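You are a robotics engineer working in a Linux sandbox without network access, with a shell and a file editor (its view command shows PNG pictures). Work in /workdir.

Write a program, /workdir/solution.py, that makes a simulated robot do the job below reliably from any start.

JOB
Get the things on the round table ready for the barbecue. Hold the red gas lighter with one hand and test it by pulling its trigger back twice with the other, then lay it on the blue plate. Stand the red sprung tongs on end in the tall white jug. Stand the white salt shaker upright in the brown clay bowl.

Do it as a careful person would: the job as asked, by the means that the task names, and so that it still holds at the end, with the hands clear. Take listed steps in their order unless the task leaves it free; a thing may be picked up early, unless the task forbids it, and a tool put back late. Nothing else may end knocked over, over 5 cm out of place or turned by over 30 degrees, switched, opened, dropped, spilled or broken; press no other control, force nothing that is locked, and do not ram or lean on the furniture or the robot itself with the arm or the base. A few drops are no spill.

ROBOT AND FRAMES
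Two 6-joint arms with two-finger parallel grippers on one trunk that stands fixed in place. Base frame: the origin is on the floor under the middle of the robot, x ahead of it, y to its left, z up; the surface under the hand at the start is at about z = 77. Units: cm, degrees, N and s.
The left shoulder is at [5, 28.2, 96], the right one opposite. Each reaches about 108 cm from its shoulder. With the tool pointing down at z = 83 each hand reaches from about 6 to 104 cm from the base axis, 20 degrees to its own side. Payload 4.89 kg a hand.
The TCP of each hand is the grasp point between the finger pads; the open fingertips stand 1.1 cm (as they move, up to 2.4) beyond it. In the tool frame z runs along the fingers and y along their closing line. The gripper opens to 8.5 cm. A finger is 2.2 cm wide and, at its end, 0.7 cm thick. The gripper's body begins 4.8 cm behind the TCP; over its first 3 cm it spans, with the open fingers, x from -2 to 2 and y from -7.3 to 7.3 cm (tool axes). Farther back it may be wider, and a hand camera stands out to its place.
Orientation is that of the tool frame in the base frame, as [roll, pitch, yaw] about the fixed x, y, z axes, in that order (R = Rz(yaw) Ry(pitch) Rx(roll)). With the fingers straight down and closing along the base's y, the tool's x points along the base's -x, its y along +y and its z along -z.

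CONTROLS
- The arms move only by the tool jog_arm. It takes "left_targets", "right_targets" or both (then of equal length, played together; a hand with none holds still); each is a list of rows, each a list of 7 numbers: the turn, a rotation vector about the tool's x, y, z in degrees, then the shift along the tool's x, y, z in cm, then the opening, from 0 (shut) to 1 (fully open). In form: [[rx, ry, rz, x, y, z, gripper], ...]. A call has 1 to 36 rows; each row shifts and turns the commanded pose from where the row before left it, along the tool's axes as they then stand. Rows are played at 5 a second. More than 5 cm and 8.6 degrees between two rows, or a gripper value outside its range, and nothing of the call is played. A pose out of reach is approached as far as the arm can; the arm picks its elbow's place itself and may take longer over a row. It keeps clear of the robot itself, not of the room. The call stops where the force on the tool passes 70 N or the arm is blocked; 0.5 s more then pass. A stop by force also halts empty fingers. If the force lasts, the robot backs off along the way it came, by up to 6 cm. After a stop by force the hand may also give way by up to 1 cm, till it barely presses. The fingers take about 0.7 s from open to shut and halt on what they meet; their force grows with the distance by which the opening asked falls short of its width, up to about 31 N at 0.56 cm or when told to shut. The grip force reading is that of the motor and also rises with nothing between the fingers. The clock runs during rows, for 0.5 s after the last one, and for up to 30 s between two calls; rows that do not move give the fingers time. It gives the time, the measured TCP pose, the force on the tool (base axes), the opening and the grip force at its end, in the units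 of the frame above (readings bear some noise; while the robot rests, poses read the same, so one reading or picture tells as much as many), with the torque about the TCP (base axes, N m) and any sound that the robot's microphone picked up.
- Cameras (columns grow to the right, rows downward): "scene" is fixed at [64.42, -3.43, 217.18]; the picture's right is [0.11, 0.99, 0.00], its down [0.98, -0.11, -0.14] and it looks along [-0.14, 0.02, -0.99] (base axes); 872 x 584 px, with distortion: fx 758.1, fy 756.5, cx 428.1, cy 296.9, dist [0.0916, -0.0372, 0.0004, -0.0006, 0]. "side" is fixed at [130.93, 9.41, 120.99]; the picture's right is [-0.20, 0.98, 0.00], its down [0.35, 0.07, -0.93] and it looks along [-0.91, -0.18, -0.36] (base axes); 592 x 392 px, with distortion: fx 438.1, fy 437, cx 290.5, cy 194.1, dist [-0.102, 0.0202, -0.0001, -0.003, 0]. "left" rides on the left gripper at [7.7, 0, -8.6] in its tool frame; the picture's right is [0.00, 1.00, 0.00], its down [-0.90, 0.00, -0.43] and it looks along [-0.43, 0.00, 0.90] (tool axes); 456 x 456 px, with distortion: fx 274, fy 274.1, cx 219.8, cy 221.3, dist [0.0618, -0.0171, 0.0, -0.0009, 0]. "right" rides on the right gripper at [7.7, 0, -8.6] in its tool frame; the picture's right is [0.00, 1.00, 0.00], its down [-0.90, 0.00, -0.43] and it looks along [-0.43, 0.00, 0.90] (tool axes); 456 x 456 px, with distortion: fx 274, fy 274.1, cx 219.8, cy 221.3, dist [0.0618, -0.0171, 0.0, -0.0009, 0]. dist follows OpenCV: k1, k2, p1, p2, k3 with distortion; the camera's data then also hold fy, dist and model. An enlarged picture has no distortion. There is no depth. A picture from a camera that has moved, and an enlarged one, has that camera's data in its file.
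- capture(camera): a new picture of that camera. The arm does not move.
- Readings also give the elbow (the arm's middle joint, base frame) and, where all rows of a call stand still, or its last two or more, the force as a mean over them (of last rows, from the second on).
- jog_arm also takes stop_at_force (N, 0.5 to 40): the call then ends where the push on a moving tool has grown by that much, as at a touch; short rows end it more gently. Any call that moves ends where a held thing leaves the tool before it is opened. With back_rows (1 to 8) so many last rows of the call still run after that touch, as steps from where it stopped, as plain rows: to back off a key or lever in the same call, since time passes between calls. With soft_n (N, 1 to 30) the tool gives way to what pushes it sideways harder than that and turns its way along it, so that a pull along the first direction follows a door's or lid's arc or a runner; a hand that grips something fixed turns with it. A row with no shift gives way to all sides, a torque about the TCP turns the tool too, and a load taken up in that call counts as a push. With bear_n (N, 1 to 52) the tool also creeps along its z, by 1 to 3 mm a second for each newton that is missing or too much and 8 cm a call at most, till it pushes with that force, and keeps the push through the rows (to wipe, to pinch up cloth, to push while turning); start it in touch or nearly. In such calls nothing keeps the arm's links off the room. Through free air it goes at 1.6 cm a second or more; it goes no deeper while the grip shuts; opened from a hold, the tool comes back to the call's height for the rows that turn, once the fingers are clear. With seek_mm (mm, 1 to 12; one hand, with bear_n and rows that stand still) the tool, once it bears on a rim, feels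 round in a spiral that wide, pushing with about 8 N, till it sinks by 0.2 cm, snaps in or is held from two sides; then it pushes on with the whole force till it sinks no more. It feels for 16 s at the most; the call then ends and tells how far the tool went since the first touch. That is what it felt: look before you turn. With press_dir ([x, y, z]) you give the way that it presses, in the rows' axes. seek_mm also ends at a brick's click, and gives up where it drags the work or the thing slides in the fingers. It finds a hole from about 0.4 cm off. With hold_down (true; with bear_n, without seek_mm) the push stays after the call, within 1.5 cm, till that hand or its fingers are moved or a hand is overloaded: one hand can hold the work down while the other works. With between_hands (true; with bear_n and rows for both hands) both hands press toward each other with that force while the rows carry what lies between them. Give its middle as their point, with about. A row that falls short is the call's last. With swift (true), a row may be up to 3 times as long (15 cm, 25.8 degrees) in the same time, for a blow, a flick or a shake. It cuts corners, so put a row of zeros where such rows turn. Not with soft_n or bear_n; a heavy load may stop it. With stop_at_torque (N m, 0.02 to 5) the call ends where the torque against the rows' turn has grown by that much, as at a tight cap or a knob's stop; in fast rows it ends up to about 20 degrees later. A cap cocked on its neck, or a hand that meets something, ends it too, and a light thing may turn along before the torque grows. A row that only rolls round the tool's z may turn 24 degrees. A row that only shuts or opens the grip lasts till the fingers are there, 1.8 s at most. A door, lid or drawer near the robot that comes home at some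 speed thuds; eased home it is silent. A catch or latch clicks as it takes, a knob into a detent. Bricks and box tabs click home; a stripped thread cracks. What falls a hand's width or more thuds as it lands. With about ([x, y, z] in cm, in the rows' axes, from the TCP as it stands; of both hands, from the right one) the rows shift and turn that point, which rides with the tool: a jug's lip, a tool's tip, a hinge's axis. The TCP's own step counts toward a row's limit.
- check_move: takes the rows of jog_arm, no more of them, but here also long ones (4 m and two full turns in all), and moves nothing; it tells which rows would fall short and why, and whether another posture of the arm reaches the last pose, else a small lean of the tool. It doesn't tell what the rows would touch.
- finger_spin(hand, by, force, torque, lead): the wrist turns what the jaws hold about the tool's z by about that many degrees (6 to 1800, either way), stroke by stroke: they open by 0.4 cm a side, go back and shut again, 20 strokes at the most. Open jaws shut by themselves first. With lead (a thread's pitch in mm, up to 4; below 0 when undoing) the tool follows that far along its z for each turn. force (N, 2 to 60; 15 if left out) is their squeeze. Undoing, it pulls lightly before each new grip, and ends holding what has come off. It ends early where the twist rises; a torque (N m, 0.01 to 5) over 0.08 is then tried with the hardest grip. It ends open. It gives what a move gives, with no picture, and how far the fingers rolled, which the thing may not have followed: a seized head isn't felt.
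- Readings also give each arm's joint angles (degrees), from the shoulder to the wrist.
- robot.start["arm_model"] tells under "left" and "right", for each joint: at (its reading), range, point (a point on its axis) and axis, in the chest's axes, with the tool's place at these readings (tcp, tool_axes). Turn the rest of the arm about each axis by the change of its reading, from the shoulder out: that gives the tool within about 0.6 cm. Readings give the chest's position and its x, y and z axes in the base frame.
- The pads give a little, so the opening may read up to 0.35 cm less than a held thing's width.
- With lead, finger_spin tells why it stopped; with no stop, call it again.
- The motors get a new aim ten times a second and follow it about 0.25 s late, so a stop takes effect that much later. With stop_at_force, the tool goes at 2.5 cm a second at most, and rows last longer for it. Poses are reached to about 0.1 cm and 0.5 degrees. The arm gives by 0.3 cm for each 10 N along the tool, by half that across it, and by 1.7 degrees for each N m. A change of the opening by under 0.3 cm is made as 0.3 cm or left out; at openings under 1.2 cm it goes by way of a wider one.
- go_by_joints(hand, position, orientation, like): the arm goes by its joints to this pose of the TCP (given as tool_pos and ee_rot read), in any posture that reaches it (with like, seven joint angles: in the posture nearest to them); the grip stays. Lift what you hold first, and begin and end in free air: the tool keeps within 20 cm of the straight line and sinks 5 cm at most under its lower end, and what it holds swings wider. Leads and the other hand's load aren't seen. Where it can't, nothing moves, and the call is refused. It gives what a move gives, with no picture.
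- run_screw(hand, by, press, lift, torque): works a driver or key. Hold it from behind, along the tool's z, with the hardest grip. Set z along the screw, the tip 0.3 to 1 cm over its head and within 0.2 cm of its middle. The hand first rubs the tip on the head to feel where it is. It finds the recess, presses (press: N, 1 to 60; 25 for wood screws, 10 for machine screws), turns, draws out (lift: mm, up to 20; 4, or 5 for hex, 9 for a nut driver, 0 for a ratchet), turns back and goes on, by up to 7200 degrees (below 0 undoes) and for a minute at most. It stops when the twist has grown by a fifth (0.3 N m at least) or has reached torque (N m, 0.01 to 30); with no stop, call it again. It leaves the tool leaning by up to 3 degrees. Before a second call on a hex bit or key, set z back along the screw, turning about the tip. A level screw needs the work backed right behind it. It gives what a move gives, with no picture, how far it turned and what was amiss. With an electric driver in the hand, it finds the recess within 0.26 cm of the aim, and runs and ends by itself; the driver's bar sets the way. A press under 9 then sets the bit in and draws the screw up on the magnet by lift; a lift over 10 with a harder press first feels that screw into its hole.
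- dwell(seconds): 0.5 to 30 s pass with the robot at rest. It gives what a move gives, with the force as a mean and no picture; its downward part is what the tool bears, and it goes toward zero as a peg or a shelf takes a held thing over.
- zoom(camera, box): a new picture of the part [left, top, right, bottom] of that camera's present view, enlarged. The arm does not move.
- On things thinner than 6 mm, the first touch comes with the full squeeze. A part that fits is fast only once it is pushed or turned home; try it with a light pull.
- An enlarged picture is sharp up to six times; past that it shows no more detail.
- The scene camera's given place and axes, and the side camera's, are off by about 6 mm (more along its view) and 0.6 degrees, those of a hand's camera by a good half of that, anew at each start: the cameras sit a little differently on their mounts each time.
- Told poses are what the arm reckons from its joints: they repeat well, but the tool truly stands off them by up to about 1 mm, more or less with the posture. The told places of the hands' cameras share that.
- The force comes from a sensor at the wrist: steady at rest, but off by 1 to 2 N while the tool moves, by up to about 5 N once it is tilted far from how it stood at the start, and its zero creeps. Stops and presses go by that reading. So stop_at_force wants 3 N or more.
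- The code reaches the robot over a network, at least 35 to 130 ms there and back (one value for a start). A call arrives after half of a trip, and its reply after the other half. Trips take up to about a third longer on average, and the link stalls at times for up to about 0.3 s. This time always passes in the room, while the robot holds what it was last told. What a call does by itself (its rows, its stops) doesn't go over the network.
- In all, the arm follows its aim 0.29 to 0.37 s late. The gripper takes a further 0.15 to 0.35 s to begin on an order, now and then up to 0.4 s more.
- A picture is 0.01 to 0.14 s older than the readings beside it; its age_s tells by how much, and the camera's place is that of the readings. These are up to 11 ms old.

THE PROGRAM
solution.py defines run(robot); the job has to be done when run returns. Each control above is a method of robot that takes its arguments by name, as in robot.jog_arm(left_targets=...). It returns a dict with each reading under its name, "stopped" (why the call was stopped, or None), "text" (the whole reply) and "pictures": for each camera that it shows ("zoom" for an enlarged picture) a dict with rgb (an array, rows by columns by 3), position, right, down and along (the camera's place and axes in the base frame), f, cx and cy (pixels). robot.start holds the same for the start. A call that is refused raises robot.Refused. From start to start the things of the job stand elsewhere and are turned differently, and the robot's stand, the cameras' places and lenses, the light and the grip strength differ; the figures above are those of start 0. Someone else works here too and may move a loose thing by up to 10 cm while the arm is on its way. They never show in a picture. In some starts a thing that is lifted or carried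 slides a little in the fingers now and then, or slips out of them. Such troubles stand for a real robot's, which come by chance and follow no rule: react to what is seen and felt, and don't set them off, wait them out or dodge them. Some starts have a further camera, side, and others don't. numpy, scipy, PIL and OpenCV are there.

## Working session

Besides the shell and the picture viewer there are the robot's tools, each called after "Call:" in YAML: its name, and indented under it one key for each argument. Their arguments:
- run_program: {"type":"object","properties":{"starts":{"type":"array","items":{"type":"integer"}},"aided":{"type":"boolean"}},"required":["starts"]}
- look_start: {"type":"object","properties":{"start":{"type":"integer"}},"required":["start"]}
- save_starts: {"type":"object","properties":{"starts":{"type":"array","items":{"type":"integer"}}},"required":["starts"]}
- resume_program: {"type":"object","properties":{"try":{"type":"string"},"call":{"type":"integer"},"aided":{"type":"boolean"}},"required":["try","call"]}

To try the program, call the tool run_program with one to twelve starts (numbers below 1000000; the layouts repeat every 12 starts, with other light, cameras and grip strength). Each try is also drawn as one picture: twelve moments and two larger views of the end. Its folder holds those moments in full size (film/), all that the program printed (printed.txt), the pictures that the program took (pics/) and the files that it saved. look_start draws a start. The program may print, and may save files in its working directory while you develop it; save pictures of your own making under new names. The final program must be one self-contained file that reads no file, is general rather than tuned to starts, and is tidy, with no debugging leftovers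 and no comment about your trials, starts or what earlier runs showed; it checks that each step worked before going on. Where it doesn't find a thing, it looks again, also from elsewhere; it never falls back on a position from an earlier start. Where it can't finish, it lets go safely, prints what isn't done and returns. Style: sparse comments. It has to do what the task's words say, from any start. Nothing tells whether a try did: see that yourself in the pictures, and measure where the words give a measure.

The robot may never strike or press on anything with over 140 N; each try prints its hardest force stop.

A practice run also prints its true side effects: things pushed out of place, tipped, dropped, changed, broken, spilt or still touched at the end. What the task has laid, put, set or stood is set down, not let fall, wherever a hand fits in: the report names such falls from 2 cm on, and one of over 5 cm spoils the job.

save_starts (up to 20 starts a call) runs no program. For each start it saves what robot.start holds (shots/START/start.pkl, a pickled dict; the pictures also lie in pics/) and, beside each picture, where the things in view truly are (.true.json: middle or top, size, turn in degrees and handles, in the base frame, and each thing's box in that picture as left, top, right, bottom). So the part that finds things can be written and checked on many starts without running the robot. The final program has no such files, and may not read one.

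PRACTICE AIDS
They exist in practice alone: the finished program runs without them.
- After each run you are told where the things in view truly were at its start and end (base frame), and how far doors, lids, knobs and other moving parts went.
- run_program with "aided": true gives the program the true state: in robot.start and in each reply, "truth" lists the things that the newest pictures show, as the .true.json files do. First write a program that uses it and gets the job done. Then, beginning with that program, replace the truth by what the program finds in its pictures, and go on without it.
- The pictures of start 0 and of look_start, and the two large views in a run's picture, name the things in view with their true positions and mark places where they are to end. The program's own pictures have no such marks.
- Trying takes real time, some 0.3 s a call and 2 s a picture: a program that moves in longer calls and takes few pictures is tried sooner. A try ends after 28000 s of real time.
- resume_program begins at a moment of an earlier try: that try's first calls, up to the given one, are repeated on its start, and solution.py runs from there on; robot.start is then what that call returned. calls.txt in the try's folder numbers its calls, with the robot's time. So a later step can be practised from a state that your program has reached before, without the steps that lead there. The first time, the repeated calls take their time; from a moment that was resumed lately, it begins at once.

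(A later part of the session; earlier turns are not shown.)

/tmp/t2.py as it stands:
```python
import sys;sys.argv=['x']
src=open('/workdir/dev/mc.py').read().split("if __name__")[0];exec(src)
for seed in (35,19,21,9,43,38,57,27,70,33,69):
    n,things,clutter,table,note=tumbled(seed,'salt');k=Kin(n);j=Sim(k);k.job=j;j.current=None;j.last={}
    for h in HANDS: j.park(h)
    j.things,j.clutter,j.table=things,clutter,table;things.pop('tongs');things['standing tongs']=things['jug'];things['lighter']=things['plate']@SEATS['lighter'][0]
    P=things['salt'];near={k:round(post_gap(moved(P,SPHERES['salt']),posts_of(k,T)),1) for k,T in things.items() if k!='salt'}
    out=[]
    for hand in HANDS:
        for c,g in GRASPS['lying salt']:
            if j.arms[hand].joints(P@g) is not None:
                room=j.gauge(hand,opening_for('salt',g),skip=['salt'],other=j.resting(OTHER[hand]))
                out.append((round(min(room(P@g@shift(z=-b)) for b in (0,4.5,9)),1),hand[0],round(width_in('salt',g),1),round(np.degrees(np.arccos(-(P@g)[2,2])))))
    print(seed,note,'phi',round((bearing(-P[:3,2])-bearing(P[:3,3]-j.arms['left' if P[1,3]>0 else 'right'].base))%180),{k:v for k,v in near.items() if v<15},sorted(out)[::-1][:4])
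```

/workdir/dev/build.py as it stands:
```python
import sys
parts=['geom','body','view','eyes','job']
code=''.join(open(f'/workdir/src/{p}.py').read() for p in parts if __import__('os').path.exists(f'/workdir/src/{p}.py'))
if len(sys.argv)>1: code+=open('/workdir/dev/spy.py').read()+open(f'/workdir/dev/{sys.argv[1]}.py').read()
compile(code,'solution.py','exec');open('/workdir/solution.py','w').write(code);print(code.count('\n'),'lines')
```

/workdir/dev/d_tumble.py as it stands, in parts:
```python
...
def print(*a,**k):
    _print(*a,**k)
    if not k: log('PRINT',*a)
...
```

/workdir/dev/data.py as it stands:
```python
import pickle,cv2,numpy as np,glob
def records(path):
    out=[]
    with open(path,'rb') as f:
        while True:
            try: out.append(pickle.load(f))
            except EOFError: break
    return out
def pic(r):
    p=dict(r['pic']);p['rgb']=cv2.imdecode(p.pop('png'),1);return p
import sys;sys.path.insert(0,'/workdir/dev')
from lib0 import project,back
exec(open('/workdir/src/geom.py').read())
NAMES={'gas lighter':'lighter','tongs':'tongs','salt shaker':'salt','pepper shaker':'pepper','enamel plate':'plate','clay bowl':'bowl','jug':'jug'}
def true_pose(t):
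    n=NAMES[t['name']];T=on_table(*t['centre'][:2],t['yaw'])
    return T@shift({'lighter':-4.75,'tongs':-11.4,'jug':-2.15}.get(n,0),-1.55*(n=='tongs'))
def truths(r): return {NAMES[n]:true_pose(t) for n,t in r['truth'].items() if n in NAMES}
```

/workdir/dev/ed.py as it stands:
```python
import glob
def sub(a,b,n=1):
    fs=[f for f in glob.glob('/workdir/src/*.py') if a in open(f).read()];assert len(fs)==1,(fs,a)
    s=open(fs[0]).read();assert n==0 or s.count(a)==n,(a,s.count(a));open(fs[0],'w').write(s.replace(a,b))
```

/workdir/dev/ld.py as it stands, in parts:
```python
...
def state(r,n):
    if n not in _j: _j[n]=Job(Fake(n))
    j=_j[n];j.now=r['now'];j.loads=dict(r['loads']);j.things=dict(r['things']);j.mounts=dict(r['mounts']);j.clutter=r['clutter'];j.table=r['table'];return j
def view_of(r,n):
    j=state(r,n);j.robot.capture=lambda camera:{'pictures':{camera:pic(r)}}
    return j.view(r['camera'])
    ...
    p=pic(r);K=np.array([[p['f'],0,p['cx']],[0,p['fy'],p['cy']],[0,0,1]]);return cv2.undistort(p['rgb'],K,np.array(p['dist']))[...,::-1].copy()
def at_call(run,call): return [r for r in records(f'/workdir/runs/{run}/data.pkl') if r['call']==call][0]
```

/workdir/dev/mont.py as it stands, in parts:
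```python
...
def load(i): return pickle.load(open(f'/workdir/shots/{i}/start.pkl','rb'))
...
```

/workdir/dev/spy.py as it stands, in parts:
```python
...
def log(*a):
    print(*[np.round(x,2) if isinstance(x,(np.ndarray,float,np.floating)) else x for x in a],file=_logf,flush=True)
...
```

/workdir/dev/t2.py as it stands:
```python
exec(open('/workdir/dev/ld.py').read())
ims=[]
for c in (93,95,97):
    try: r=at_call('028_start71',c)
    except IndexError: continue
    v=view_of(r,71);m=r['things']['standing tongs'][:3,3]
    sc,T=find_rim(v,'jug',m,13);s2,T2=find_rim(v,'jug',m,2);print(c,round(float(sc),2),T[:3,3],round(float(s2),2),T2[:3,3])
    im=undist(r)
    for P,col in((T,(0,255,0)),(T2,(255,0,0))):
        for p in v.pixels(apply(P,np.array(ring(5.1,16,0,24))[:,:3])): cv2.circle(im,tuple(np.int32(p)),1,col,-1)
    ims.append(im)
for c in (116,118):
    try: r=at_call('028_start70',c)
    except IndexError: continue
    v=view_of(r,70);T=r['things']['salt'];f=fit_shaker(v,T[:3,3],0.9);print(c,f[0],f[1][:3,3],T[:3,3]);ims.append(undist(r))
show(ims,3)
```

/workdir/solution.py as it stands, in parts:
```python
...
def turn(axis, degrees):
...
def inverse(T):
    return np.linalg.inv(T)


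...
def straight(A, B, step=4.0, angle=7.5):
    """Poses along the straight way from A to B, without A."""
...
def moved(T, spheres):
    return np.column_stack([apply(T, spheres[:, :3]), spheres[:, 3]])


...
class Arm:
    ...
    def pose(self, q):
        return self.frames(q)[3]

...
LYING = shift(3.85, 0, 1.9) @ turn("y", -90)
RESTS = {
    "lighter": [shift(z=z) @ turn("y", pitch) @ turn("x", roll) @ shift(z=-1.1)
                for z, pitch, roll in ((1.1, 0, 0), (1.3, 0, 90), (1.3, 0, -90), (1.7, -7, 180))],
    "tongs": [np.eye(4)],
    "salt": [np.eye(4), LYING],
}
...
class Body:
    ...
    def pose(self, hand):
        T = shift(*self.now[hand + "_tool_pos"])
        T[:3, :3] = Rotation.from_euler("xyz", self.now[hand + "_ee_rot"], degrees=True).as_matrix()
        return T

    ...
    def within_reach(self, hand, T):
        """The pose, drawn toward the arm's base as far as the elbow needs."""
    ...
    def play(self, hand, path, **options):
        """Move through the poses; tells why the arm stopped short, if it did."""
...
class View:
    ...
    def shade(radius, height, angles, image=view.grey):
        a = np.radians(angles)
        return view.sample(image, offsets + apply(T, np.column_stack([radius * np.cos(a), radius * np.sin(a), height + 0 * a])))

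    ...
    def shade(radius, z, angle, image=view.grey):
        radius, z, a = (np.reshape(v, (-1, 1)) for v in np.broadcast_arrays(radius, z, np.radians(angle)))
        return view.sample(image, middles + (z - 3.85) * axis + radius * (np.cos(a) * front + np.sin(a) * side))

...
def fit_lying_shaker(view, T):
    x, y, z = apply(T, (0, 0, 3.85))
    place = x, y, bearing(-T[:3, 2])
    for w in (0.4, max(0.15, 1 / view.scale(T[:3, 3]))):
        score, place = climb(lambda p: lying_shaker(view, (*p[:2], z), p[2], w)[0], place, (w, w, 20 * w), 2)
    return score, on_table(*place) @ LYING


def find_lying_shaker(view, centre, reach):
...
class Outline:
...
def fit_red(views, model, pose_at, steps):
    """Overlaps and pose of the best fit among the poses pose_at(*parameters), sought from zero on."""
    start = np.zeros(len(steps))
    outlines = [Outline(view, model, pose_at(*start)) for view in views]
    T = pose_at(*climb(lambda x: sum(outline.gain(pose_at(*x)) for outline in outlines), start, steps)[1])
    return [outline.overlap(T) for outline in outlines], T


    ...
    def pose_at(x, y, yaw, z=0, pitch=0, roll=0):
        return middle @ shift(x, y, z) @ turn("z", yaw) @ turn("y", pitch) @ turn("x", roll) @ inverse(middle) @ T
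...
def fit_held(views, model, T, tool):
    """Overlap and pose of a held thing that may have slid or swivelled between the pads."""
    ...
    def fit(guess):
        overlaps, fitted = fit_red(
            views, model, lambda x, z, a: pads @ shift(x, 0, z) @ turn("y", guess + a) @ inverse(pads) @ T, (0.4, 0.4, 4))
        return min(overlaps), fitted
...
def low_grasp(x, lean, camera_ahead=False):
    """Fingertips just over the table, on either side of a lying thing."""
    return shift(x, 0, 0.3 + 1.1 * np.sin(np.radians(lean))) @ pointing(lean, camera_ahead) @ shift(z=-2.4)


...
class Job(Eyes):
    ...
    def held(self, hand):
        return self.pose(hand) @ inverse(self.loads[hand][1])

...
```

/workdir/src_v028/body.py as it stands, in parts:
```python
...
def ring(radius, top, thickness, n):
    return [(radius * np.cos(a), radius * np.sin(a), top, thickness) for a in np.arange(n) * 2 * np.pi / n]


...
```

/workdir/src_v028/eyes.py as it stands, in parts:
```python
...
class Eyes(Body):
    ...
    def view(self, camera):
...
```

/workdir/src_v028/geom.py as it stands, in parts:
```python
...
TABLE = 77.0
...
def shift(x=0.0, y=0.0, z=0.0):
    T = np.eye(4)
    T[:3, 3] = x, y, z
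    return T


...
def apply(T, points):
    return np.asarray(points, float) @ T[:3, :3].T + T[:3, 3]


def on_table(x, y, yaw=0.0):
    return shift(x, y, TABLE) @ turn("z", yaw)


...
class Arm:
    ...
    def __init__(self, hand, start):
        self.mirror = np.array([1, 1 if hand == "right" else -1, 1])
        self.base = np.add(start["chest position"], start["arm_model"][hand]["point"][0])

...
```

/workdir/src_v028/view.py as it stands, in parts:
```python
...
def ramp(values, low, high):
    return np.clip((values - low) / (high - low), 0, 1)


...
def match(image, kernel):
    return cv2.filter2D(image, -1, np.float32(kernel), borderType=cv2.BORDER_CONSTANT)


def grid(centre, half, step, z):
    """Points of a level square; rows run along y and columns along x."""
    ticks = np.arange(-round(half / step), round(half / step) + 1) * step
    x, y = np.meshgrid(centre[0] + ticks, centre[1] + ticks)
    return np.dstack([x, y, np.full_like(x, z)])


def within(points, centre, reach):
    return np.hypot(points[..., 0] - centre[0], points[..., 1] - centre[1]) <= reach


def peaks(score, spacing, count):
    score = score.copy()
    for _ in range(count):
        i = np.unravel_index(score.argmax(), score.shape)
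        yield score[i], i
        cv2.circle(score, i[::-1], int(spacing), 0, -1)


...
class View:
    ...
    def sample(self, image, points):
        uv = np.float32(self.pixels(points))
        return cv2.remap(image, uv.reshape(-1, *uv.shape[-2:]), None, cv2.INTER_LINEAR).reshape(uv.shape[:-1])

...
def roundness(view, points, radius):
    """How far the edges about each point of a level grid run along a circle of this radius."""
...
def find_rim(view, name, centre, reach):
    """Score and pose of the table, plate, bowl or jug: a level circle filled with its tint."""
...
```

View /workdir/dev/a.png

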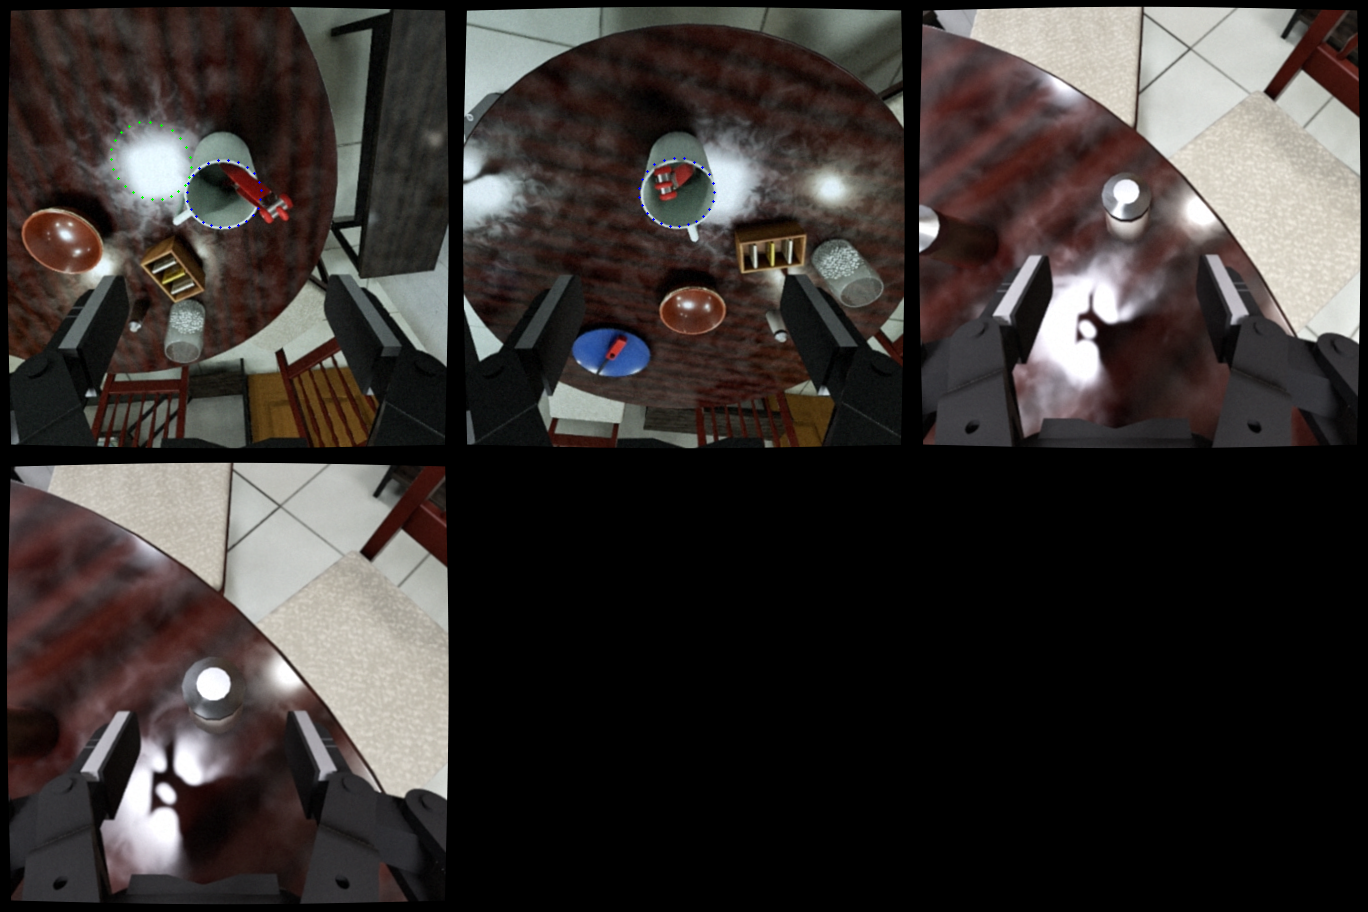

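```bash
cd /workdir; cat > dev/t5.py <<'E'
exec(open('/workdir/dev/ld.py').read())
import glob,os
out=[]
def feats(v,T):
    def sh(r,im=v.grey): return v.sample(im,apply(T,np.array(ring(r,16,0,36))[:,:3])[None])[0]
    rim=np.max([sh(r) for r in (4.7,4.9,5.1)],axis=0)
    inner=np.min([sh(r) for r in (4.0,4.3)],axis=0)
    return float(np.tanh(4*(rim-inner)).mean()),float(np.mean([sh(r,v.white) for r in(1,2)])),float(np.tanh(4*(rim-sh(4.2))).mean())
for d in sorted(glob.glob('runs/02[0-8]_start*')+glob.glob('runs/01[4-9]_start*'))[int(sys.argv[1])::2]:
    if not os.path.exists(d+'/data.pkl'): continue
    n=int(d.split('start')[1])
    for r in records(d+'/data.pkl'):
        if 'jug' not in r['truth'] or 'mounts' not in r or 'table' not in r: continue
        t=r['truth']['jug']
        if t['tilt']>5: continue
        m=(on_table(*t['centre'][:2],t['yaw'])@shift(-2.15))[:3,3];p=r['pic']
        s=np.subtract(m+(0,0,16),p['position']);dist=np.linalg.norm(s)
        if r['camera']!='scene' and (dist>75 or s@p['along']/dist<0.9): continue
        try: v=view_of(r,n)
        except Exception as e: continue
        sc,T=find_rim(v,'jug',m,1.8)
        radius=5.1;step=.15;points=grid(m,20+radius+1,step,TABLE+16);clear=v.sample(v.clear,points)
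        inside=abs(abs(grid((0,0),radius,step,0)@(1,1j,0))/radius-0.83)<0.14;inside=inside/inside.sum()
        filled=match(v.sample(v.tints['jug'],points)*clear,inside)/np.maximum(match(clear,inside),0.6)
        fs,i=next(peaks(roundness(v,points,radius)*filled*within(points,m,20)*~within(points,m,3),0,1));F=on_table(*points[i][:2])
        out.append((d[5:],r['call'],r['camera'],float(dist),float(sc),feats(v,T),float(fs),feats(v,F),'jug' in r['seen']))
pickle.dump(out,open(f'/tmp/jug{sys.argv[1]}.pkl','wb'))
E
time (python3 dev/t5.py 0 & python3 dev/t5.py 1; wait); python3 - <<'E'
import pickle,numpy as np
o=pickle.load(open('/tmp/jug0.pkl','rb'))+pickle.load(open('/tmp/jug1.pkl','rb'));print(len(o))
print('false high');
for x in sorted(o,key=lambda x:-x[6])[:25]: print(x[0],x[1],x[2],round(x[3]),'true',round(x[4],2),np.round(x[5],2),'false',round(x[6],2),np.round(x[7],2))
for cam in('scene','hand'):
    g=[x for x in o if (x[2]=='scene')==(cam=='scene') and x[4]>0.3]
    print(cam,len(g),np.percentile([x[5] for x in g],[0,1,5,25,50,95,99,100],axis=0).round(2).T)
E
```

```text
535
false high
018_start41 87 scene 89 true 0.71 [ 0.75 54.59  0.73] false 0.54 [ 0.24 80.48  0.2 ]
018_start41 5 scene 89 true 0.7 [ 0.77 52.32  0.75] false 0.54 [ 0.23 77.76  0.2 ]
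018_start34 39 scene 148 true 0.69 [  0.64 137.34   0.63] false 0.54 [1.2000e-01 1.5351e+02 5.0000e-02]
018_start41 54 scene 89 true 0.71 [ 0.76 55.25  0.74] false 0.53 [ 0.23 80.75  0.19]
018_start41 120 scene 89 true 0.71 [ 0.76 54.92  0.74] false 0.53 [ 0.24 80.42  0.21]
018_start41 41 scene 89 true 0.71 [ 0.76 54.87  0.75] false 0.53 [ 0.24 80.32  0.2 ]
018_start34 51 scene 148 true 0.7 [  0.65 137.69   0.63] false 0.53 [1.2000e-01 1.5331e+02 5.0000e-02]
018_start34 115 scene 149 true 0.71 [  0.65 139.01   0.62] false 0.51 [ 8.000e-02  1.512e+02 -1.000e-02]
018_start34 85 scene 149 true 0.71 [  0.65 138.98   0.62] false 0.5 [ 8.0000e-02  1.5122e+02 -2.0000e-02]
022_start46 146 scene 116 true 0.69 [  0.4  189.64   0.38] false 0.5 [-1.3000e-01  1.9181e+02 -2.0000e-01]
022_start46 396 scene 116 true 0.69 [  0.4  189.42   0.39] false 0.5 [-1.300e-01  1.921e+02 -2.000e-01]
022_start46 296 scene 116 true 0.69 [  0.4  189.6    0.38] false 0.5 [-1.2000e-01  1.9218e+02 -1.9000e-01]
028_start72 5 scene 95 true 0.75 [ 0.62 74.39  0.6 ] false 0.5 [ 0.16 97.62  0.1 ]
022_start46 336 scene 116 true 0.69 [  0.4  189.19   0.39] false 0.5 [-1.4000e-01  1.9181e+02 -2.0000e-01]
022_start46 209 scene 116 true 0.69 [  0.4  189.38   0.38] false 0.5 [-1.3000e-01  1.9198e+02 -2.0000e-01]
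022_start46 356 scene 116 true 0.69 [  0.4  189.52   0.39] false 0.5 [-1.3000e-01  1.9223e+02 -2.0000e-01]
022_start46 416 scene 116 true 0.69 [  0.4  189.52   0.38] false 0.5 [-1.3000e-01  1.9189e+02 -2.0000e-01]
022_start46 316 scene 116 true 0.69 [  0.4  189.56   0.38] false 0.5 [-1.3000e-01  1.9202e+02 -2.0000e-01]
022_start46 123 scene 116 true 0.69 [  0.4  189.39   0.39] false 0.5 [-1.3000e-01  1.9205e+02 -2.0000e-01]
022_start46 167 scene 116 true 0.69 [  0.4  189.58   0.39] false 0.5 [-1.300e-01  1.919e+02 -2.000e-01]
022_start46 252 scene 116 true 0.69 [  0.4  189.15   0.39] false 0.5 [-1.3000e-01  1.9209e+02 -2.0000e-01]
022_start46 44 scene 116 true 0.69 [  0.4  189.28   0.39] false 0.5 [-1.3000e-01  1.9199e+02 -2.0000e-01]
022_start46 188 scene 116 true 0.69 [  0.4  189.57   0.39] false 0.5 [-1.3000e-01  1.9184e+02 -2.0000e-01]
022_start46 376 scene 116 true 0.69 [  0.4  189.64   0.38] false 0.5 [-1.3000e-01  1.9191e+02 -2.0000e-01]
022_start46 230 scene 116 true 0.69 [  0.4  189.42   0.38] false 0.5 [-1.3000e-01  1.9204e+02 -2.0000e-01]
scene 178 [[  0.38   0.38   0.4    0.54   0.66   0.89   0.9    0.97]
 [ 17.05  36.47  52.65  78.96 127.25 191.02 217.35 217.4 ]
 [  0.29   0.29   0.38   0.52   0.65   0.86   0.88   0.95]]
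hand 335 [[2.2000e-01 3.0000e-01 4.2000e-01 6.5000e-01 7.7000e-01 9.1000e-01
  9.4000e-01 9.7000e-01]
 [1.5000e+01 2.3760e+01 3.2860e+01 5.3700e+01 8.2280e+01 1.8962e+02
  2.0901e+02 2.3005e+02]
 [1.8000e-01 2.6000e-01 3.8000e-01 6.1000e-01 7.4000e-01 8.9000e-01
  9.3000e-01 9.6000e-01]]
real	0m49.699s
user	1m28.423s
sys	0m3.150s
```

```bash
cd /workdir; python3 - <<'E'
import pickle,numpy as np
np.set_printoptions(suppress=True)
o=pickle.load(open('/tmp/jug0.pkl','rb'))+pickle.load(open('/tmp/jug1.pkl','rb'))
h=[x for x in o if x[2]!='scene']
print('hand false high')
for x in sorted(h,key=lambda x:-x[6])[:14]: print(x[0],x[1],x[2],round(x[3]),'true',round(x[4],2),np.round(x[5],2),'false',round(x[6],2),np.round(x[7],2))
print('hand true low')
for x in sorted(h,key=lambda x:x[4])[:40:2]: print(x[0],x[1],x[2],round(x[3]),'true',round(x[4],2),np.round(x[5],2),'false',round(x[6],2),np.round(x[7],2))
print('ridge low')
for x in sorted([x for x in h if x[4]>.35],key=lambda x:x[5][0])[:10]: print(x[0],x[1],x[2],round(x[3]),'true',round(x[4],2),np.round(x[5],2),'false',round(x[6],2),np.round(x[7],2))
E
```

```text
hand false high
027_start62 14 left 40 true 0.73 [  0.79 120.79   0.77] false 0.42 [ -0.29 254.54  -0.37]
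022_start45 14 left 36 true 0.7 [ 0.81 56.22  0.79] false 0.42 [ -0.39 253.95  -0.46]
028_start74 14 left 40 true 0.7 [  0.77 118.15   0.76] false 0.42 [ -0.26 248.85  -0.34]
014_start9 14 left 36 true 0.72 [ 0.76 65.58  0.74] false 0.41 [ -0.04 138.6   -0.08]
015_start26 14 left 39 true 0.7 [  0.74 116.67   0.73] false 0.4 [ -0.24 244.93  -0.3 ]
028_start71 14 left 39 true 0.65 [ 0.83 86.42  0.82] false 0.4 [ -0.28 219.83  -0.35]
014_start4 96 left 38 true 0.45 [ 0.79 59.29  0.77] false 0.39 [ -0.32 252.99  -0.37]
028_start69 14 left 36 true 0.73 [ 0.81 63.62  0.78] false 0.39 [ -0.07 132.28  -0.11]
028_start69 67 left 28 true 0.72 [ 0.91 47.99  0.88] false 0.39 [ -0.11 163.41  -0.21]
015_start21 14 left 36 true 0.73 [ 0.79 74.29  0.76] false 0.39 [ -0.27 254.55  -0.33]
028_start72 67 left 28 true 0.74 [ 0.84 53.98  0.81] false 0.38 [  0.01 164.79  -0.02]
027_start57 14 left 36 true 0.67 [ 0.79 46.94  0.77] false 0.38 [ -0.13 120.55  -0.18]
018_start33 69 left 28 true 0.72 [ 0.88 51.71  0.84] false 0.38 [ -0.05 158.38  -0.11]
028_start71 95 left 38 true 0.36 [ 0.81 37.82  0.79] false 0.38 [ -0.25 232.35  -0.33]
hand true low
028_start63 37 right 55 true 0.0 [-0.17 60.02 -0.19] false 0.06 [  0.04 184.87   0.03]
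028_start63 47 right 56 true 0.0 [  0.   163.66  -0.03] false 0.03 [  0.02 182.89   0.01]
014_start3 42 right 56 true 0.0 [ 0.13 23.26  0.04] false 0.09 [  0.05 149.96   0.04]
015_start27 38 right 56 true 0.0 [ 0.41 11.57  0.33] false 0.13 [ -0.03 184.    -0.04]
015_start27 48 right 56 true 0.0 [ -0.08 158.13  -0.11] false 0.14 [ -0.04 178.7   -0.06]
015_start25 103 left 49 true 0.22 [ 0.5  17.16  0.27] false 0.15 [  0.   121.86  -0.06]
014_start5 87 right 49 true 0.23 [ 0.37 19.69  0.28] false 0.25 [ 0.04 28.23  0.  ]
028_start64 90 left 50 true 0.25 [ 0.75 16.82  0.65] false 0.14 [ -0.07 116.02  -0.18]
028_start71 88 right 50 true 0.28 [ 0.65 30.43  0.62] false 0.29 [  0.03 143.88  -0.03]
028_start63 95 left 38 true 0.29 [ 0.92 42.68  0.91] false 0.18 [ 0.22 42.98  0.16]
028_start69 88 left 51 true 0.3 [ 0.59 31.27  0.52] false 0.24 [ 0.3  34.    0.26]
015_start21 103 left 49 true 0.3 [ 0.64 40.42  0.58] false 0.27 [ 0.07 52.83  0.01]
015_start24 88 left 49 true 0.32 [ 0.76 27.54  0.71] false 0.21 [ 0.39 29.67  0.3 ]
014_start6 86 right 49 true 0.33 [ 0.67 41.33  0.64] false 0.24 [-0.06 30.64 -0.11]
015_start25 110 left 38 true 0.33 [ 0.84 29.14  0.82] false 0.2 [ 0.34 31.46  0.28]
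015_start30 130 left 38 true 0.34 [ 0.9  44.12  0.87] false 0.19 [ -0.27 229.83  -0.33]
014_start7 95 left 38 true 0.36 [ 0.92 44.    0.88] false 0.2 [ 0.3  58.16  0.23]
015_start27 91 right 49 true 0.37 [ 0.57 15.    0.49] false 0.25 [ 0.27 21.47  0.18]
014_start9 94 left 38 true 0.37 [ 0.89 24.61  0.87] false 0.16 [ 0.35 50.15  0.26]
015_start27 98 left 38 true 0.37 [ 0.88 23.32  0.87] false 0.22 [ 0.23 43.39  0.16]
ridge low
019_start44 82 right 49 true 0.7 [  0.22 211.52   0.18] false 0.24 [  0.21 207.71   0.17]
015_start23 85 right 48 true 0.67 [  0.25 137.12   0.21] false 0.25 [ -0.06 146.77  -0.09]
015_start26 81 right 49 true 0.6 [  0.29 159.     0.25] false 0.26 [ -0.12 157.92  -0.14]
015_start22 82 right 49 true 0.47 [  0.3  230.05   0.27] false 0.28 [ -0.03 182.22  -0.06]
014_start2 96 right 49 true 0.61 [  0.3  188.4    0.27] false 0.27 [ -0.12 179.26  -0.14]
028_start65 47 right 47 true 0.47 [  0.33 149.5    0.26] false 0.18 [  0.08 105.95   0.06]
022_start46 203 left 38 true 0.8 [  0.34 190.79   0.28] false 0.32 [ -0.07 178.67  -0.08]
014_start5 42 right 47 true 0.56 [  0.35 144.11   0.28] false 0.17 [ -0.12 185.64  -0.14]
022_start46 224 left 38 true 0.8 [  0.35 184.1    0.29] false 0.31 [ -0.1  172.06  -0.12]
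014_start5 47 right 47 true 0.51 [  0.37 143.35   0.3 ] false 0.16 [ -0.03 183.79  -0.04]
```

```bash
cd /workdir; cat > dev/t4.py <<'E'
import sys;sys.path.insert(0,'dev')
from ed import sub
sub('''    clear = view.sample(view.clear, points)
    inside = abs(abs(grid((0, 0), radius, step, 0) @ (1, 1j, 0)) / radius - 0.83) < 0.14
    inside = inside / inside.sum()
    filled = match(view.sample(view.tints[name], points) * clear, inside) / np.maximum(match(clear, inside), 0.6)
    score, i =''','''    clear = view.sample(view.clear, points)

    def band(inner, outer):
        distance = abs(grid((0, 0), radius, step, 0) @ (1, 1j, 0)) / radius
        mask = (distance > inner) & (distance < outer)
        return mask / mask.sum()

    inside = band(0.69, 0.97)
    filled = match(view.sample(view.tints[name], points) * clear, inside) / np.maximum(match(clear, inside), 0.6)
    if name == "jug":  # unlike a patch of glare, it is brighter at the rim than within
        filled *= ramp(match(view.sample(view.grey, points), band(0.91, 0.99) - band(0.76, 0.86)), -0.03, 0.02)
    score, i =''')
E
python3 dev/t4.py
cat > dev/t6.py <<'E'
exec(open('/workdir/dev/ld.py').read())
import glob,os
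old={(x[0],x[1]):x for k in(0,1) for x in pickle.load(open(f'/tmp/jug{k}.pkl','rb'))}
out=[]
for d in sorted(glob.glob('runs/02[0-8]_start*')+glob.glob('runs/01[4-9]_start*'))[int(sys.argv[1])::2]:
    if not os.path.exists(d+'/data.pkl'): continue
    n=int(d.split('start')[1])
    for r in records(d+'/data.pkl'):
        if (d[5:],r['call']) not in old: continue
        t=r['truth']['jug'];m=(on_table(*t['centre'][:2],t['yaw'])@shift(-2.15))[:3,3];v=view_of(r,n)
        sc,T=find_rim(v,'jug',m,1.8)
        w=within
        def within(p,c,rr): return w(p,c,rr)*~w(p,c,3)
        fs,F=find_rim(v,'jug',m,20);within=w
        o=old[d[5:],r['call']];out.append((d[5:],r['call'],r['camera'],o[4],float(sc),o[6],float(fs),np.hypot(*(T[:2,3]-m[:2]))))
pickle.dump(out,open(f'/tmp/jugb{sys.argv[1]}.pkl','wb'))
E
time (python3 dev/t6.py 0 & python3 dev/t6.py 1; wait); python3 - <<'E'
import pickle,numpy as np
np.set_printoptions(suppress=True)
o=pickle.load(open('/tmp/jugb0.pkl','rb'))+pickle.load(open('/tmp/jugb1.pkl','rb'));print(len(o))
print('true lost');[print(x[:3],np.round(x[3:],2)) for x in sorted(o,key=lambda x:x[4]-x[3])[:8]]
print('false hand');[print(x[:3],np.round(x[3:],2)) for x in sorted([x for x in o if x[2]!='scene'],key=lambda x:-x[6])[:6]]
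print('false scene');[print(x[:3],np.round(x[3:],2)) for x in sorted([x for x in o if x[2]=='scene'],key=lambda x:-x[6])[:12:2]]
E
```

```text
535
true lost
('028_start71', 5, 'scene') [0.63 0.58 0.39 0.11 1.68]
('022_start46', 367, 'left') [0.8  0.75 0.31 0.12 0.3 ]
('022_start46', 407, 'left') [0.81 0.76 0.32 0.13 0.3 ]
('022_start46', 427, 'left') [0.8  0.76 0.31 0.14 0.45]
('022_start46', 387, 'left') [0.81 0.77 0.31 0.12 0.3 ]
('015_start23', 85, 'right') [0.67 0.63 0.25 0.22 0.3 ]
('022_start46', 307, 'left') [0.81 0.77 0.31 0.14 0.3 ]
('022_start46', 161, 'left') [0.81 0.77 0.31 0.14 0.3 ]
false hand
('022_start50', 117, 'left') [0.7  0.7  0.36 0.36 0.21]
('015_start20', 14, 'left') [0.64 0.64 0.34 0.34 0.21]
('017_start32', 62, 'left') [0.66 0.66 0.33 0.33 0.3 ]
('018_start38', 62, 'left') [0.73 0.73 0.37 0.33 0.3 ]
('025_start56', 14, 'left') [0.65 0.65 0.33 0.33 0.3 ]
('017_start32', 14, 'left') [0.66 0.66 0.32 0.32 0.3 ]
false scene
('015_start20', 5, 'scene') [0.54 0.54 0.37 0.36 1.71]
('018_start36', 40, 'scene') [0.74 0.74 0.45 0.3  0.67]
('018_start36', 5, 'scene') [0.73 0.73 0.45 0.3  0.67]
('022_start48', 5, 'scene') [0.6  0.6  0.36 0.3  1.51]
('018_start36', 107, 'scene') [0.74 0.74 0.44 0.29 0.67]
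('018_start37', 5, 'scene') [0.52 0.52 0.36 0.27 1.71]
real	0m51.860s
user	1m34.310s
sys	0m2.993s
```

```bash
cd /workdir; python3 - <<'E'
import glob,re,numpy as np,collections
c=collections.Counter()
for f in sorted(glob.glob('runs/0[12]*/log.txt')):
    seen=set();L=open(f).read().split('\n')
    for i,l in enumerate(L):
        m=re.match(r'\s+\*\* MOVED (.*?) \[(.*?)\] (\S+) -> \[(.*?)\] (\S+) (\S+) call (\d+)',l)
        if m:
            a,b=(np.array(eval(m[k])) for k in(2,4))
            if np.linalg.norm(a-b)>2.2 and abs(a[2]-b[2])<0.1 and m[1] not in seen and not (m[1]=='tongs' and a[2]>85):
                seen.add(m[1]);c[m[1]]+=1
                if m[1] not in('gas lighter','tongs','salt shaker'): print(f,l[:130])
print(c)
E
```

```text
runs/015_start27/log.txt    ** MOVED clay bowl [85.4, 30.5, 80.1] 116.0 -> [57.0, 3.1, 80.1] 106.0 0 call 151 jog_arm
Counter({'gas lighter': 10, 'tongs': 7, 'salt shaker': 4, 'clay bowl': 1})
```

```bash
cd /workdir; python3 dev/build.py; awk 'length>120{print FILENAME": "FNR": "length}' solution.py; python3 -m pyflakes solution.py 2>&1 | head; python3 - <<'E'
import re,ast,collections
src=open('/workdir/solution.py').read();t=ast.parse(src)
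names=set()
for n in ast.walk(t):
    if isinstance(n,(ast.FunctionDef,ast.ClassDef)): names.add(n.name)
    elif isinstance(n,ast.Name) and isinstance(n.ctx,ast.Store): names.add(n.id)
    elif isinstance(n,ast.Attribute) and isinstance(n.ctx,ast.Store): names.add(n.attr)
    elif isinstance(n,ast.alias): names.add(n.asname or n.name)
    elif isinstance(n,ast.arg): names.add(n.arg)
print([n for n in names if len(re.findall(r'\b'+re.escape(n)+r'\b',src))<2])
for f in ast.walk(t):
    if isinstance(f,ast.FunctionDef):
        st={n.id for n in ast.walk(f) if isinstance(n,ast.Name) and isinstance(n.ctx,ast.Store)}|{a.arg for a in f.args.args}
        ld={n.id for n in ast.walk(f) if isinstance(n,ast.Name) and isinstance(n.ctx,ast.Load)}
        if st-ld-{'_','self'}: print(f.name,st-ld-{'_','self'})
print(re.findall(r'truth|open\(|pickle|start \d|run \d',src))
E
grep -n "#" solution.py | cut -c1-150
```

```text
1438 lines
solution.py: 480: 123
solution.py: 625: 128
solution.py: 637: 131
solution.py: 686: 124
solution.py: 692: 125
solution.py: 820: 122
solution.py: 888: 122
solution.py: 947: 121
solution.py: 1028: 121
solution.py: 1042: 130
solution.py: 1104: 121
solution.py: 1107: 121
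solution.py: 1380: 121
python3.13: No module named pyflakes
['green', 'minimize']
[]
18:# ---------------------------------------------------------------- poses
100:# ---------------------------------------------------------------- the robot's build
183:# ---------------------------------------------------------------- the things
193:SAG = {"lighter": 1.0, "tongs": 3.5, "salt": 3.5}  # how far a load may slide down in the fingers and still be held
200:# A thing's origin is under it. Lighter: x from the middle of its body along the wand.
201:# Tongs: x from the start of the red sleeves to the tips. Jug: x toward the handle.
208:# The ways in which a thing can come to rest on a level surface, the usual one first.
240:# ---------------------------------------------------------------- moving
243:ARM_MARGIN = 3.5  # what the robot itself keeps free round the links of the other arm
439:# ---------------------------------------------------------------- pictures
567:# ---------------------------------------------------------------- finding round things
598:    if name == "jug":  # unlike a patch of glare, it is brighter at the rim than within
714:# ---------------------------------------------------------------- finding red things
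848:# ---------------------------------------------------------------- looking
1015:# ---------------------------------------------------------------- the job
1035:# Costs, and tool poses in the thing's frame.
1097:    # choosing
1178:    # checking
1257:    # acting
```

```bash
cd /workdir; for n in 480 625 637 686 692 820 888 947 1028 1042 1104 1107 1380; do sed -n "${n}p" solution.py; done
```

```text
    moves = [*unit, *-unit] + [a * u + b * v for u, v in itertools.combinations(unit, 2) for a in (-1, 1) for b in (-1, 1)]
        return view.sample(image, offsets + apply(T, np.column_stack([radius * np.cos(a), radius * np.sin(a), height + 0 * a])))
    metal = ramp(shade(0.4, 7.72, around, view.white)[i].mean(), 30, 60) * ramp(shade(*cone, around, view.red)[i].mean(), 0.6, 0.3)
    pale = cv2.erode(view.sample(view.tints["ivory"] * view.clear, points), np.ones((3, 3))) * within(points, centre, reach)
    return max((fit_lying_shaker(view, T @ end @ LYING) for T in starts for end in (np.eye(4), shift(1.7) @ turn("z", 180))),
            views, model, lambda x, z, a: pads @ shift(x, 0, z) @ turn("y", guess + a) @ inverse(pads) @ T, (0.4, 0.4, 4))
        for (yaw, cost), more, far, ahead in itertools.product(bearings, (0, -12, 12, 24), (1, 1.25, 1.6), (False, True)):
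        """Take a new pose of a thing on trust; the jug's handle is hard to see, so it stays unless the jug has moved."""
    """Best beside the trigger, where a pull can't swivel the lighter; well behind it if the lighter lies on its side."""
    "lying salt": [(lean / 200 + (yaw % 180) / 90, inverse(LYING) @ turn("z", yaw) @ low_grasp(0.4 if yaw else -0.7, lean, ahead))
        """Free places, those in reach of both hands first; what stays toppled needs room for a low grasp from behind."""
        for x, y, yaw, rest in itertools.product(range(32, 90, 7), range(-49, 50, 7), range(-180, 180, 30), RESTS[name]):
                    self.play(hand, straight(self.pose(hand), self.within_reach(hand, self.pose(hand) @ shift(z=-7)), 2))
```

```bash
cd /workdir; cat > dev/t4.py <<'E'
import sys;sys.path.insert(0,'dev')
from ed import sub
sub("from scipy.optimize import minimize\n","")
sub("self.white, self.green = rgb.min(axis=2), g","self.white = rgb.min(axis=2)")
sub("""    moves = [*unit, *-unit] + [a * u + b * v for u, v in itertools.combinations(unit, 2) for a in (-1, 1) for b in (-1, 1)]
""","""    diagonals = [a * u + b * v for u, v in itertools.combinations(unit, 2) for a in (-1, 1) for b in (-1, 1)]
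    moves = [*unit, *-unit, *diagonals]
""")
sub("""        return view.sample(image, offsets + apply(T, np.column_stack([radius * np.cos(a), radius * np.sin(a), height + 0 * a])))
""","""        circle = np.column_stack([radius * np.cos(a), radius * np.sin(a), np.full_like(a, height)])
        return view.sample(image, offsets + apply(T, circle))
""")
sub("""    metal = ramp(shade(0.4, 7.72, around, view.white)[i].mean(), 30, 60) * ramp(shade(*cone, around, view.red)[i].mean(), 0.6, 0.3)
""","""    metal = ramp(shade(0.4, 7.72, around, view.white)[i].mean(), 30, 60)
    metal *= ramp(shade(*cone, around, view.red)[i].mean(), 0.6, 0.3)
""")
sub("""    pale = cv2.erode(view.sample(view.tints["ivory"] * view.clear, points), np.ones((3, 3))) * within(points, centre, reach)
""","""    pale = cv2.erode(view.sample(view.tints["ivory"] * view.clear, points), np.ones((3, 3)))
    pale *= within(points, centre, reach)
""")
sub("""    return max((fit_lying_shaker(view, T @ end @ LYING) for T in starts for end in (np.eye(4), shift(1.7) @ turn("z", 180))),
               key=lambda fit: fit[0])
""","""    ends = np.eye(4), shift(1.7) @ turn("z", 180)
    return max((fit_lying_shaker(view, T @ end @ LYING) for T in guesses for end in ends), key=lambda fit: fit[0])
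""")
sub("    starts = [on_table(*points[i][:2], yaws","    guesses = [on_table(*points[i][:2], yaws")
sub("""        overlaps, fitted = fit_red(
            views, model, lambda x, z, a: pads @ shift(x, 0, z) @ turn("y", guess + a) @ inverse(pads) @ T, (0.4, 0.4, 4))
""","""        def pose_at(x, z, swivel):
            return pads @ shift(x, 0, z) @ turn("y", guess + swivel) @ inverse(pads) @ T
        overlaps, fitted = fit_red(views, model, pose_at, (0.4, 0.4, 4))
""")
sub("""        for (yaw, cost), more, far, ahead in itertools.product(bearings, (0, -12, 12, 24), (1, 1.25, 1.6), (False, True)):
""","""        for (yaw, cost), more, far, ahead in itertools.product(bearings, (0, -12, 12, 24), (1, 1.25, 1.6),
                                                               (False, True)):
""")
sub("Take a new pose of a thing on trust; the jug's handle is hard to see, so it stays unless the jug has moved.","Note a thing's new pose; the jug's handle is hard to see, so it stays unless the jug has moved.")
sub("Best beside the trigger, where a pull can't swivel the lighter; well behind it if the lighter lies on its side.","Best beside the trigger, where a pull can't swivel the lighter; well behind it if that lies on its side.")
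sub("""    "lying salt": [(lean / 200 + (yaw % 180) / 90, inverse(LYING) @ turn("z", yaw) @ low_grasp(0.4 if yaw else -0.7, lean, ahead))
""","""    "lying salt": [(lean / 200 + (yaw % 180) / 90,
                    inverse(LYING) @ turn("z", yaw) @ low_grasp(0.4 if yaw else -0.7, lean, ahead))
""")
sub("Free places, those in reach of both hands first; what stays toppled needs room for a low grasp from behind.","Free places, those in reach of both hands first; what stays toppled needs room for a low grasp.")
sub("""        for x, y, yaw, rest in itertools.product(range(32, 90, 7), range(-49, 50, 7), range(-180, 180, 30), RESTS[name]):
""","""        places = itertools.product(range(32, 90, 7), range(-49, 50, 7), range(-180, 180, 30))
        for (x, y, yaw), rest in itertools.product(places, RESTS[name]):
""")
sub("""                    self.play(hand, straight(self.pose(hand), self.within_reach(hand, self.pose(hand) @ shift(z=-7)), 2))
""","""                    back = self.within_reach(hand, self.pose(hand) @ shift(z=-7))
                    self.play(hand, straight(self.pose(hand), back, 2))
""")
E
python3 dev/t4.py && python3 dev/build.py; awk 'length>120{print FILENAME": "FNR": "length}' solution.py; python3 dev/t2.py; python3 dev/mc.py 0 6; python3 - <<'E'
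exec(open('/workdir/dev/ld.py').read())
r=at_call('027_start61',47);v=view_of(r,61);print(find_lying_shaker(v,(93,-23),13))
R=[r for r in records('/workdir/runs/028_start70/data.pkl') if r['loads']][:2]
vs=[view_of(r,70) for r in R];j=state(R[0],70);h=list(j.loads)[0];print(fit_held(vs,'lighter',j.held(h),j.pose(h))[0])
E
```

```text
1446 lines
95 0.37 [66.6  32.45 77.  ] 0.37 [66.6  32.45 77.  ]
97 0.52 [66.3  32.45 77.  ] 0.52 [66.3  32.45 77.  ]
116 1.0618713 [111.03 -56.96  77.  ] [110.79 -57.14  77.  ]
118 0.698191958279844 [111.03 -56.96  77.  ] [111.03 -56.96  77.  ]
0 lay 0 ['bowl', 'plate'] OK rows 584 cpu 17 
1 lay 1 ['salt', 'plate'] OK rows 500 cpu 10 
2 lay 2 ['tongs', 'bowl'] OK rows 567 cpu 9 
3 lay 3 ['lighter', 'bowl'] OK rows 589 cpu 8 
4 lay 4 ['plate', 'jug'] FAIL [True, False, True] rows 1509 cpu 17 the right hand can't reach the jug with this grasp. (aside) the left hand can't reach the jug with this grasp. (aside) the right hand can't reach the jug with this grasp. (aside) the right hand can't reach the jug with this grasp. (aside) the left hand can't reach the jug with this grasp. (aside) the right hand can't reach the jug with this grasp. (aside) the right hand can't reach the jug with this grasp. (aside) the left hand can't reach the jug with this grasp. (aside) 
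5 lay 5 ['bowl', 'plate'] OK rows 525 cpu 18 
(np.float64(0.7595873435527889), array([[  0.  ,  -1.  ,  -0.04,  93.42],
       [  0.  ,   0.04,  -1.  , -19.7 ],
       [  1.  ,   0.  ,   0.  ,  78.9 ],
       [  0.  ,   0.  ,   0.  ,   1.  ]]))
0.8293284773826599
```

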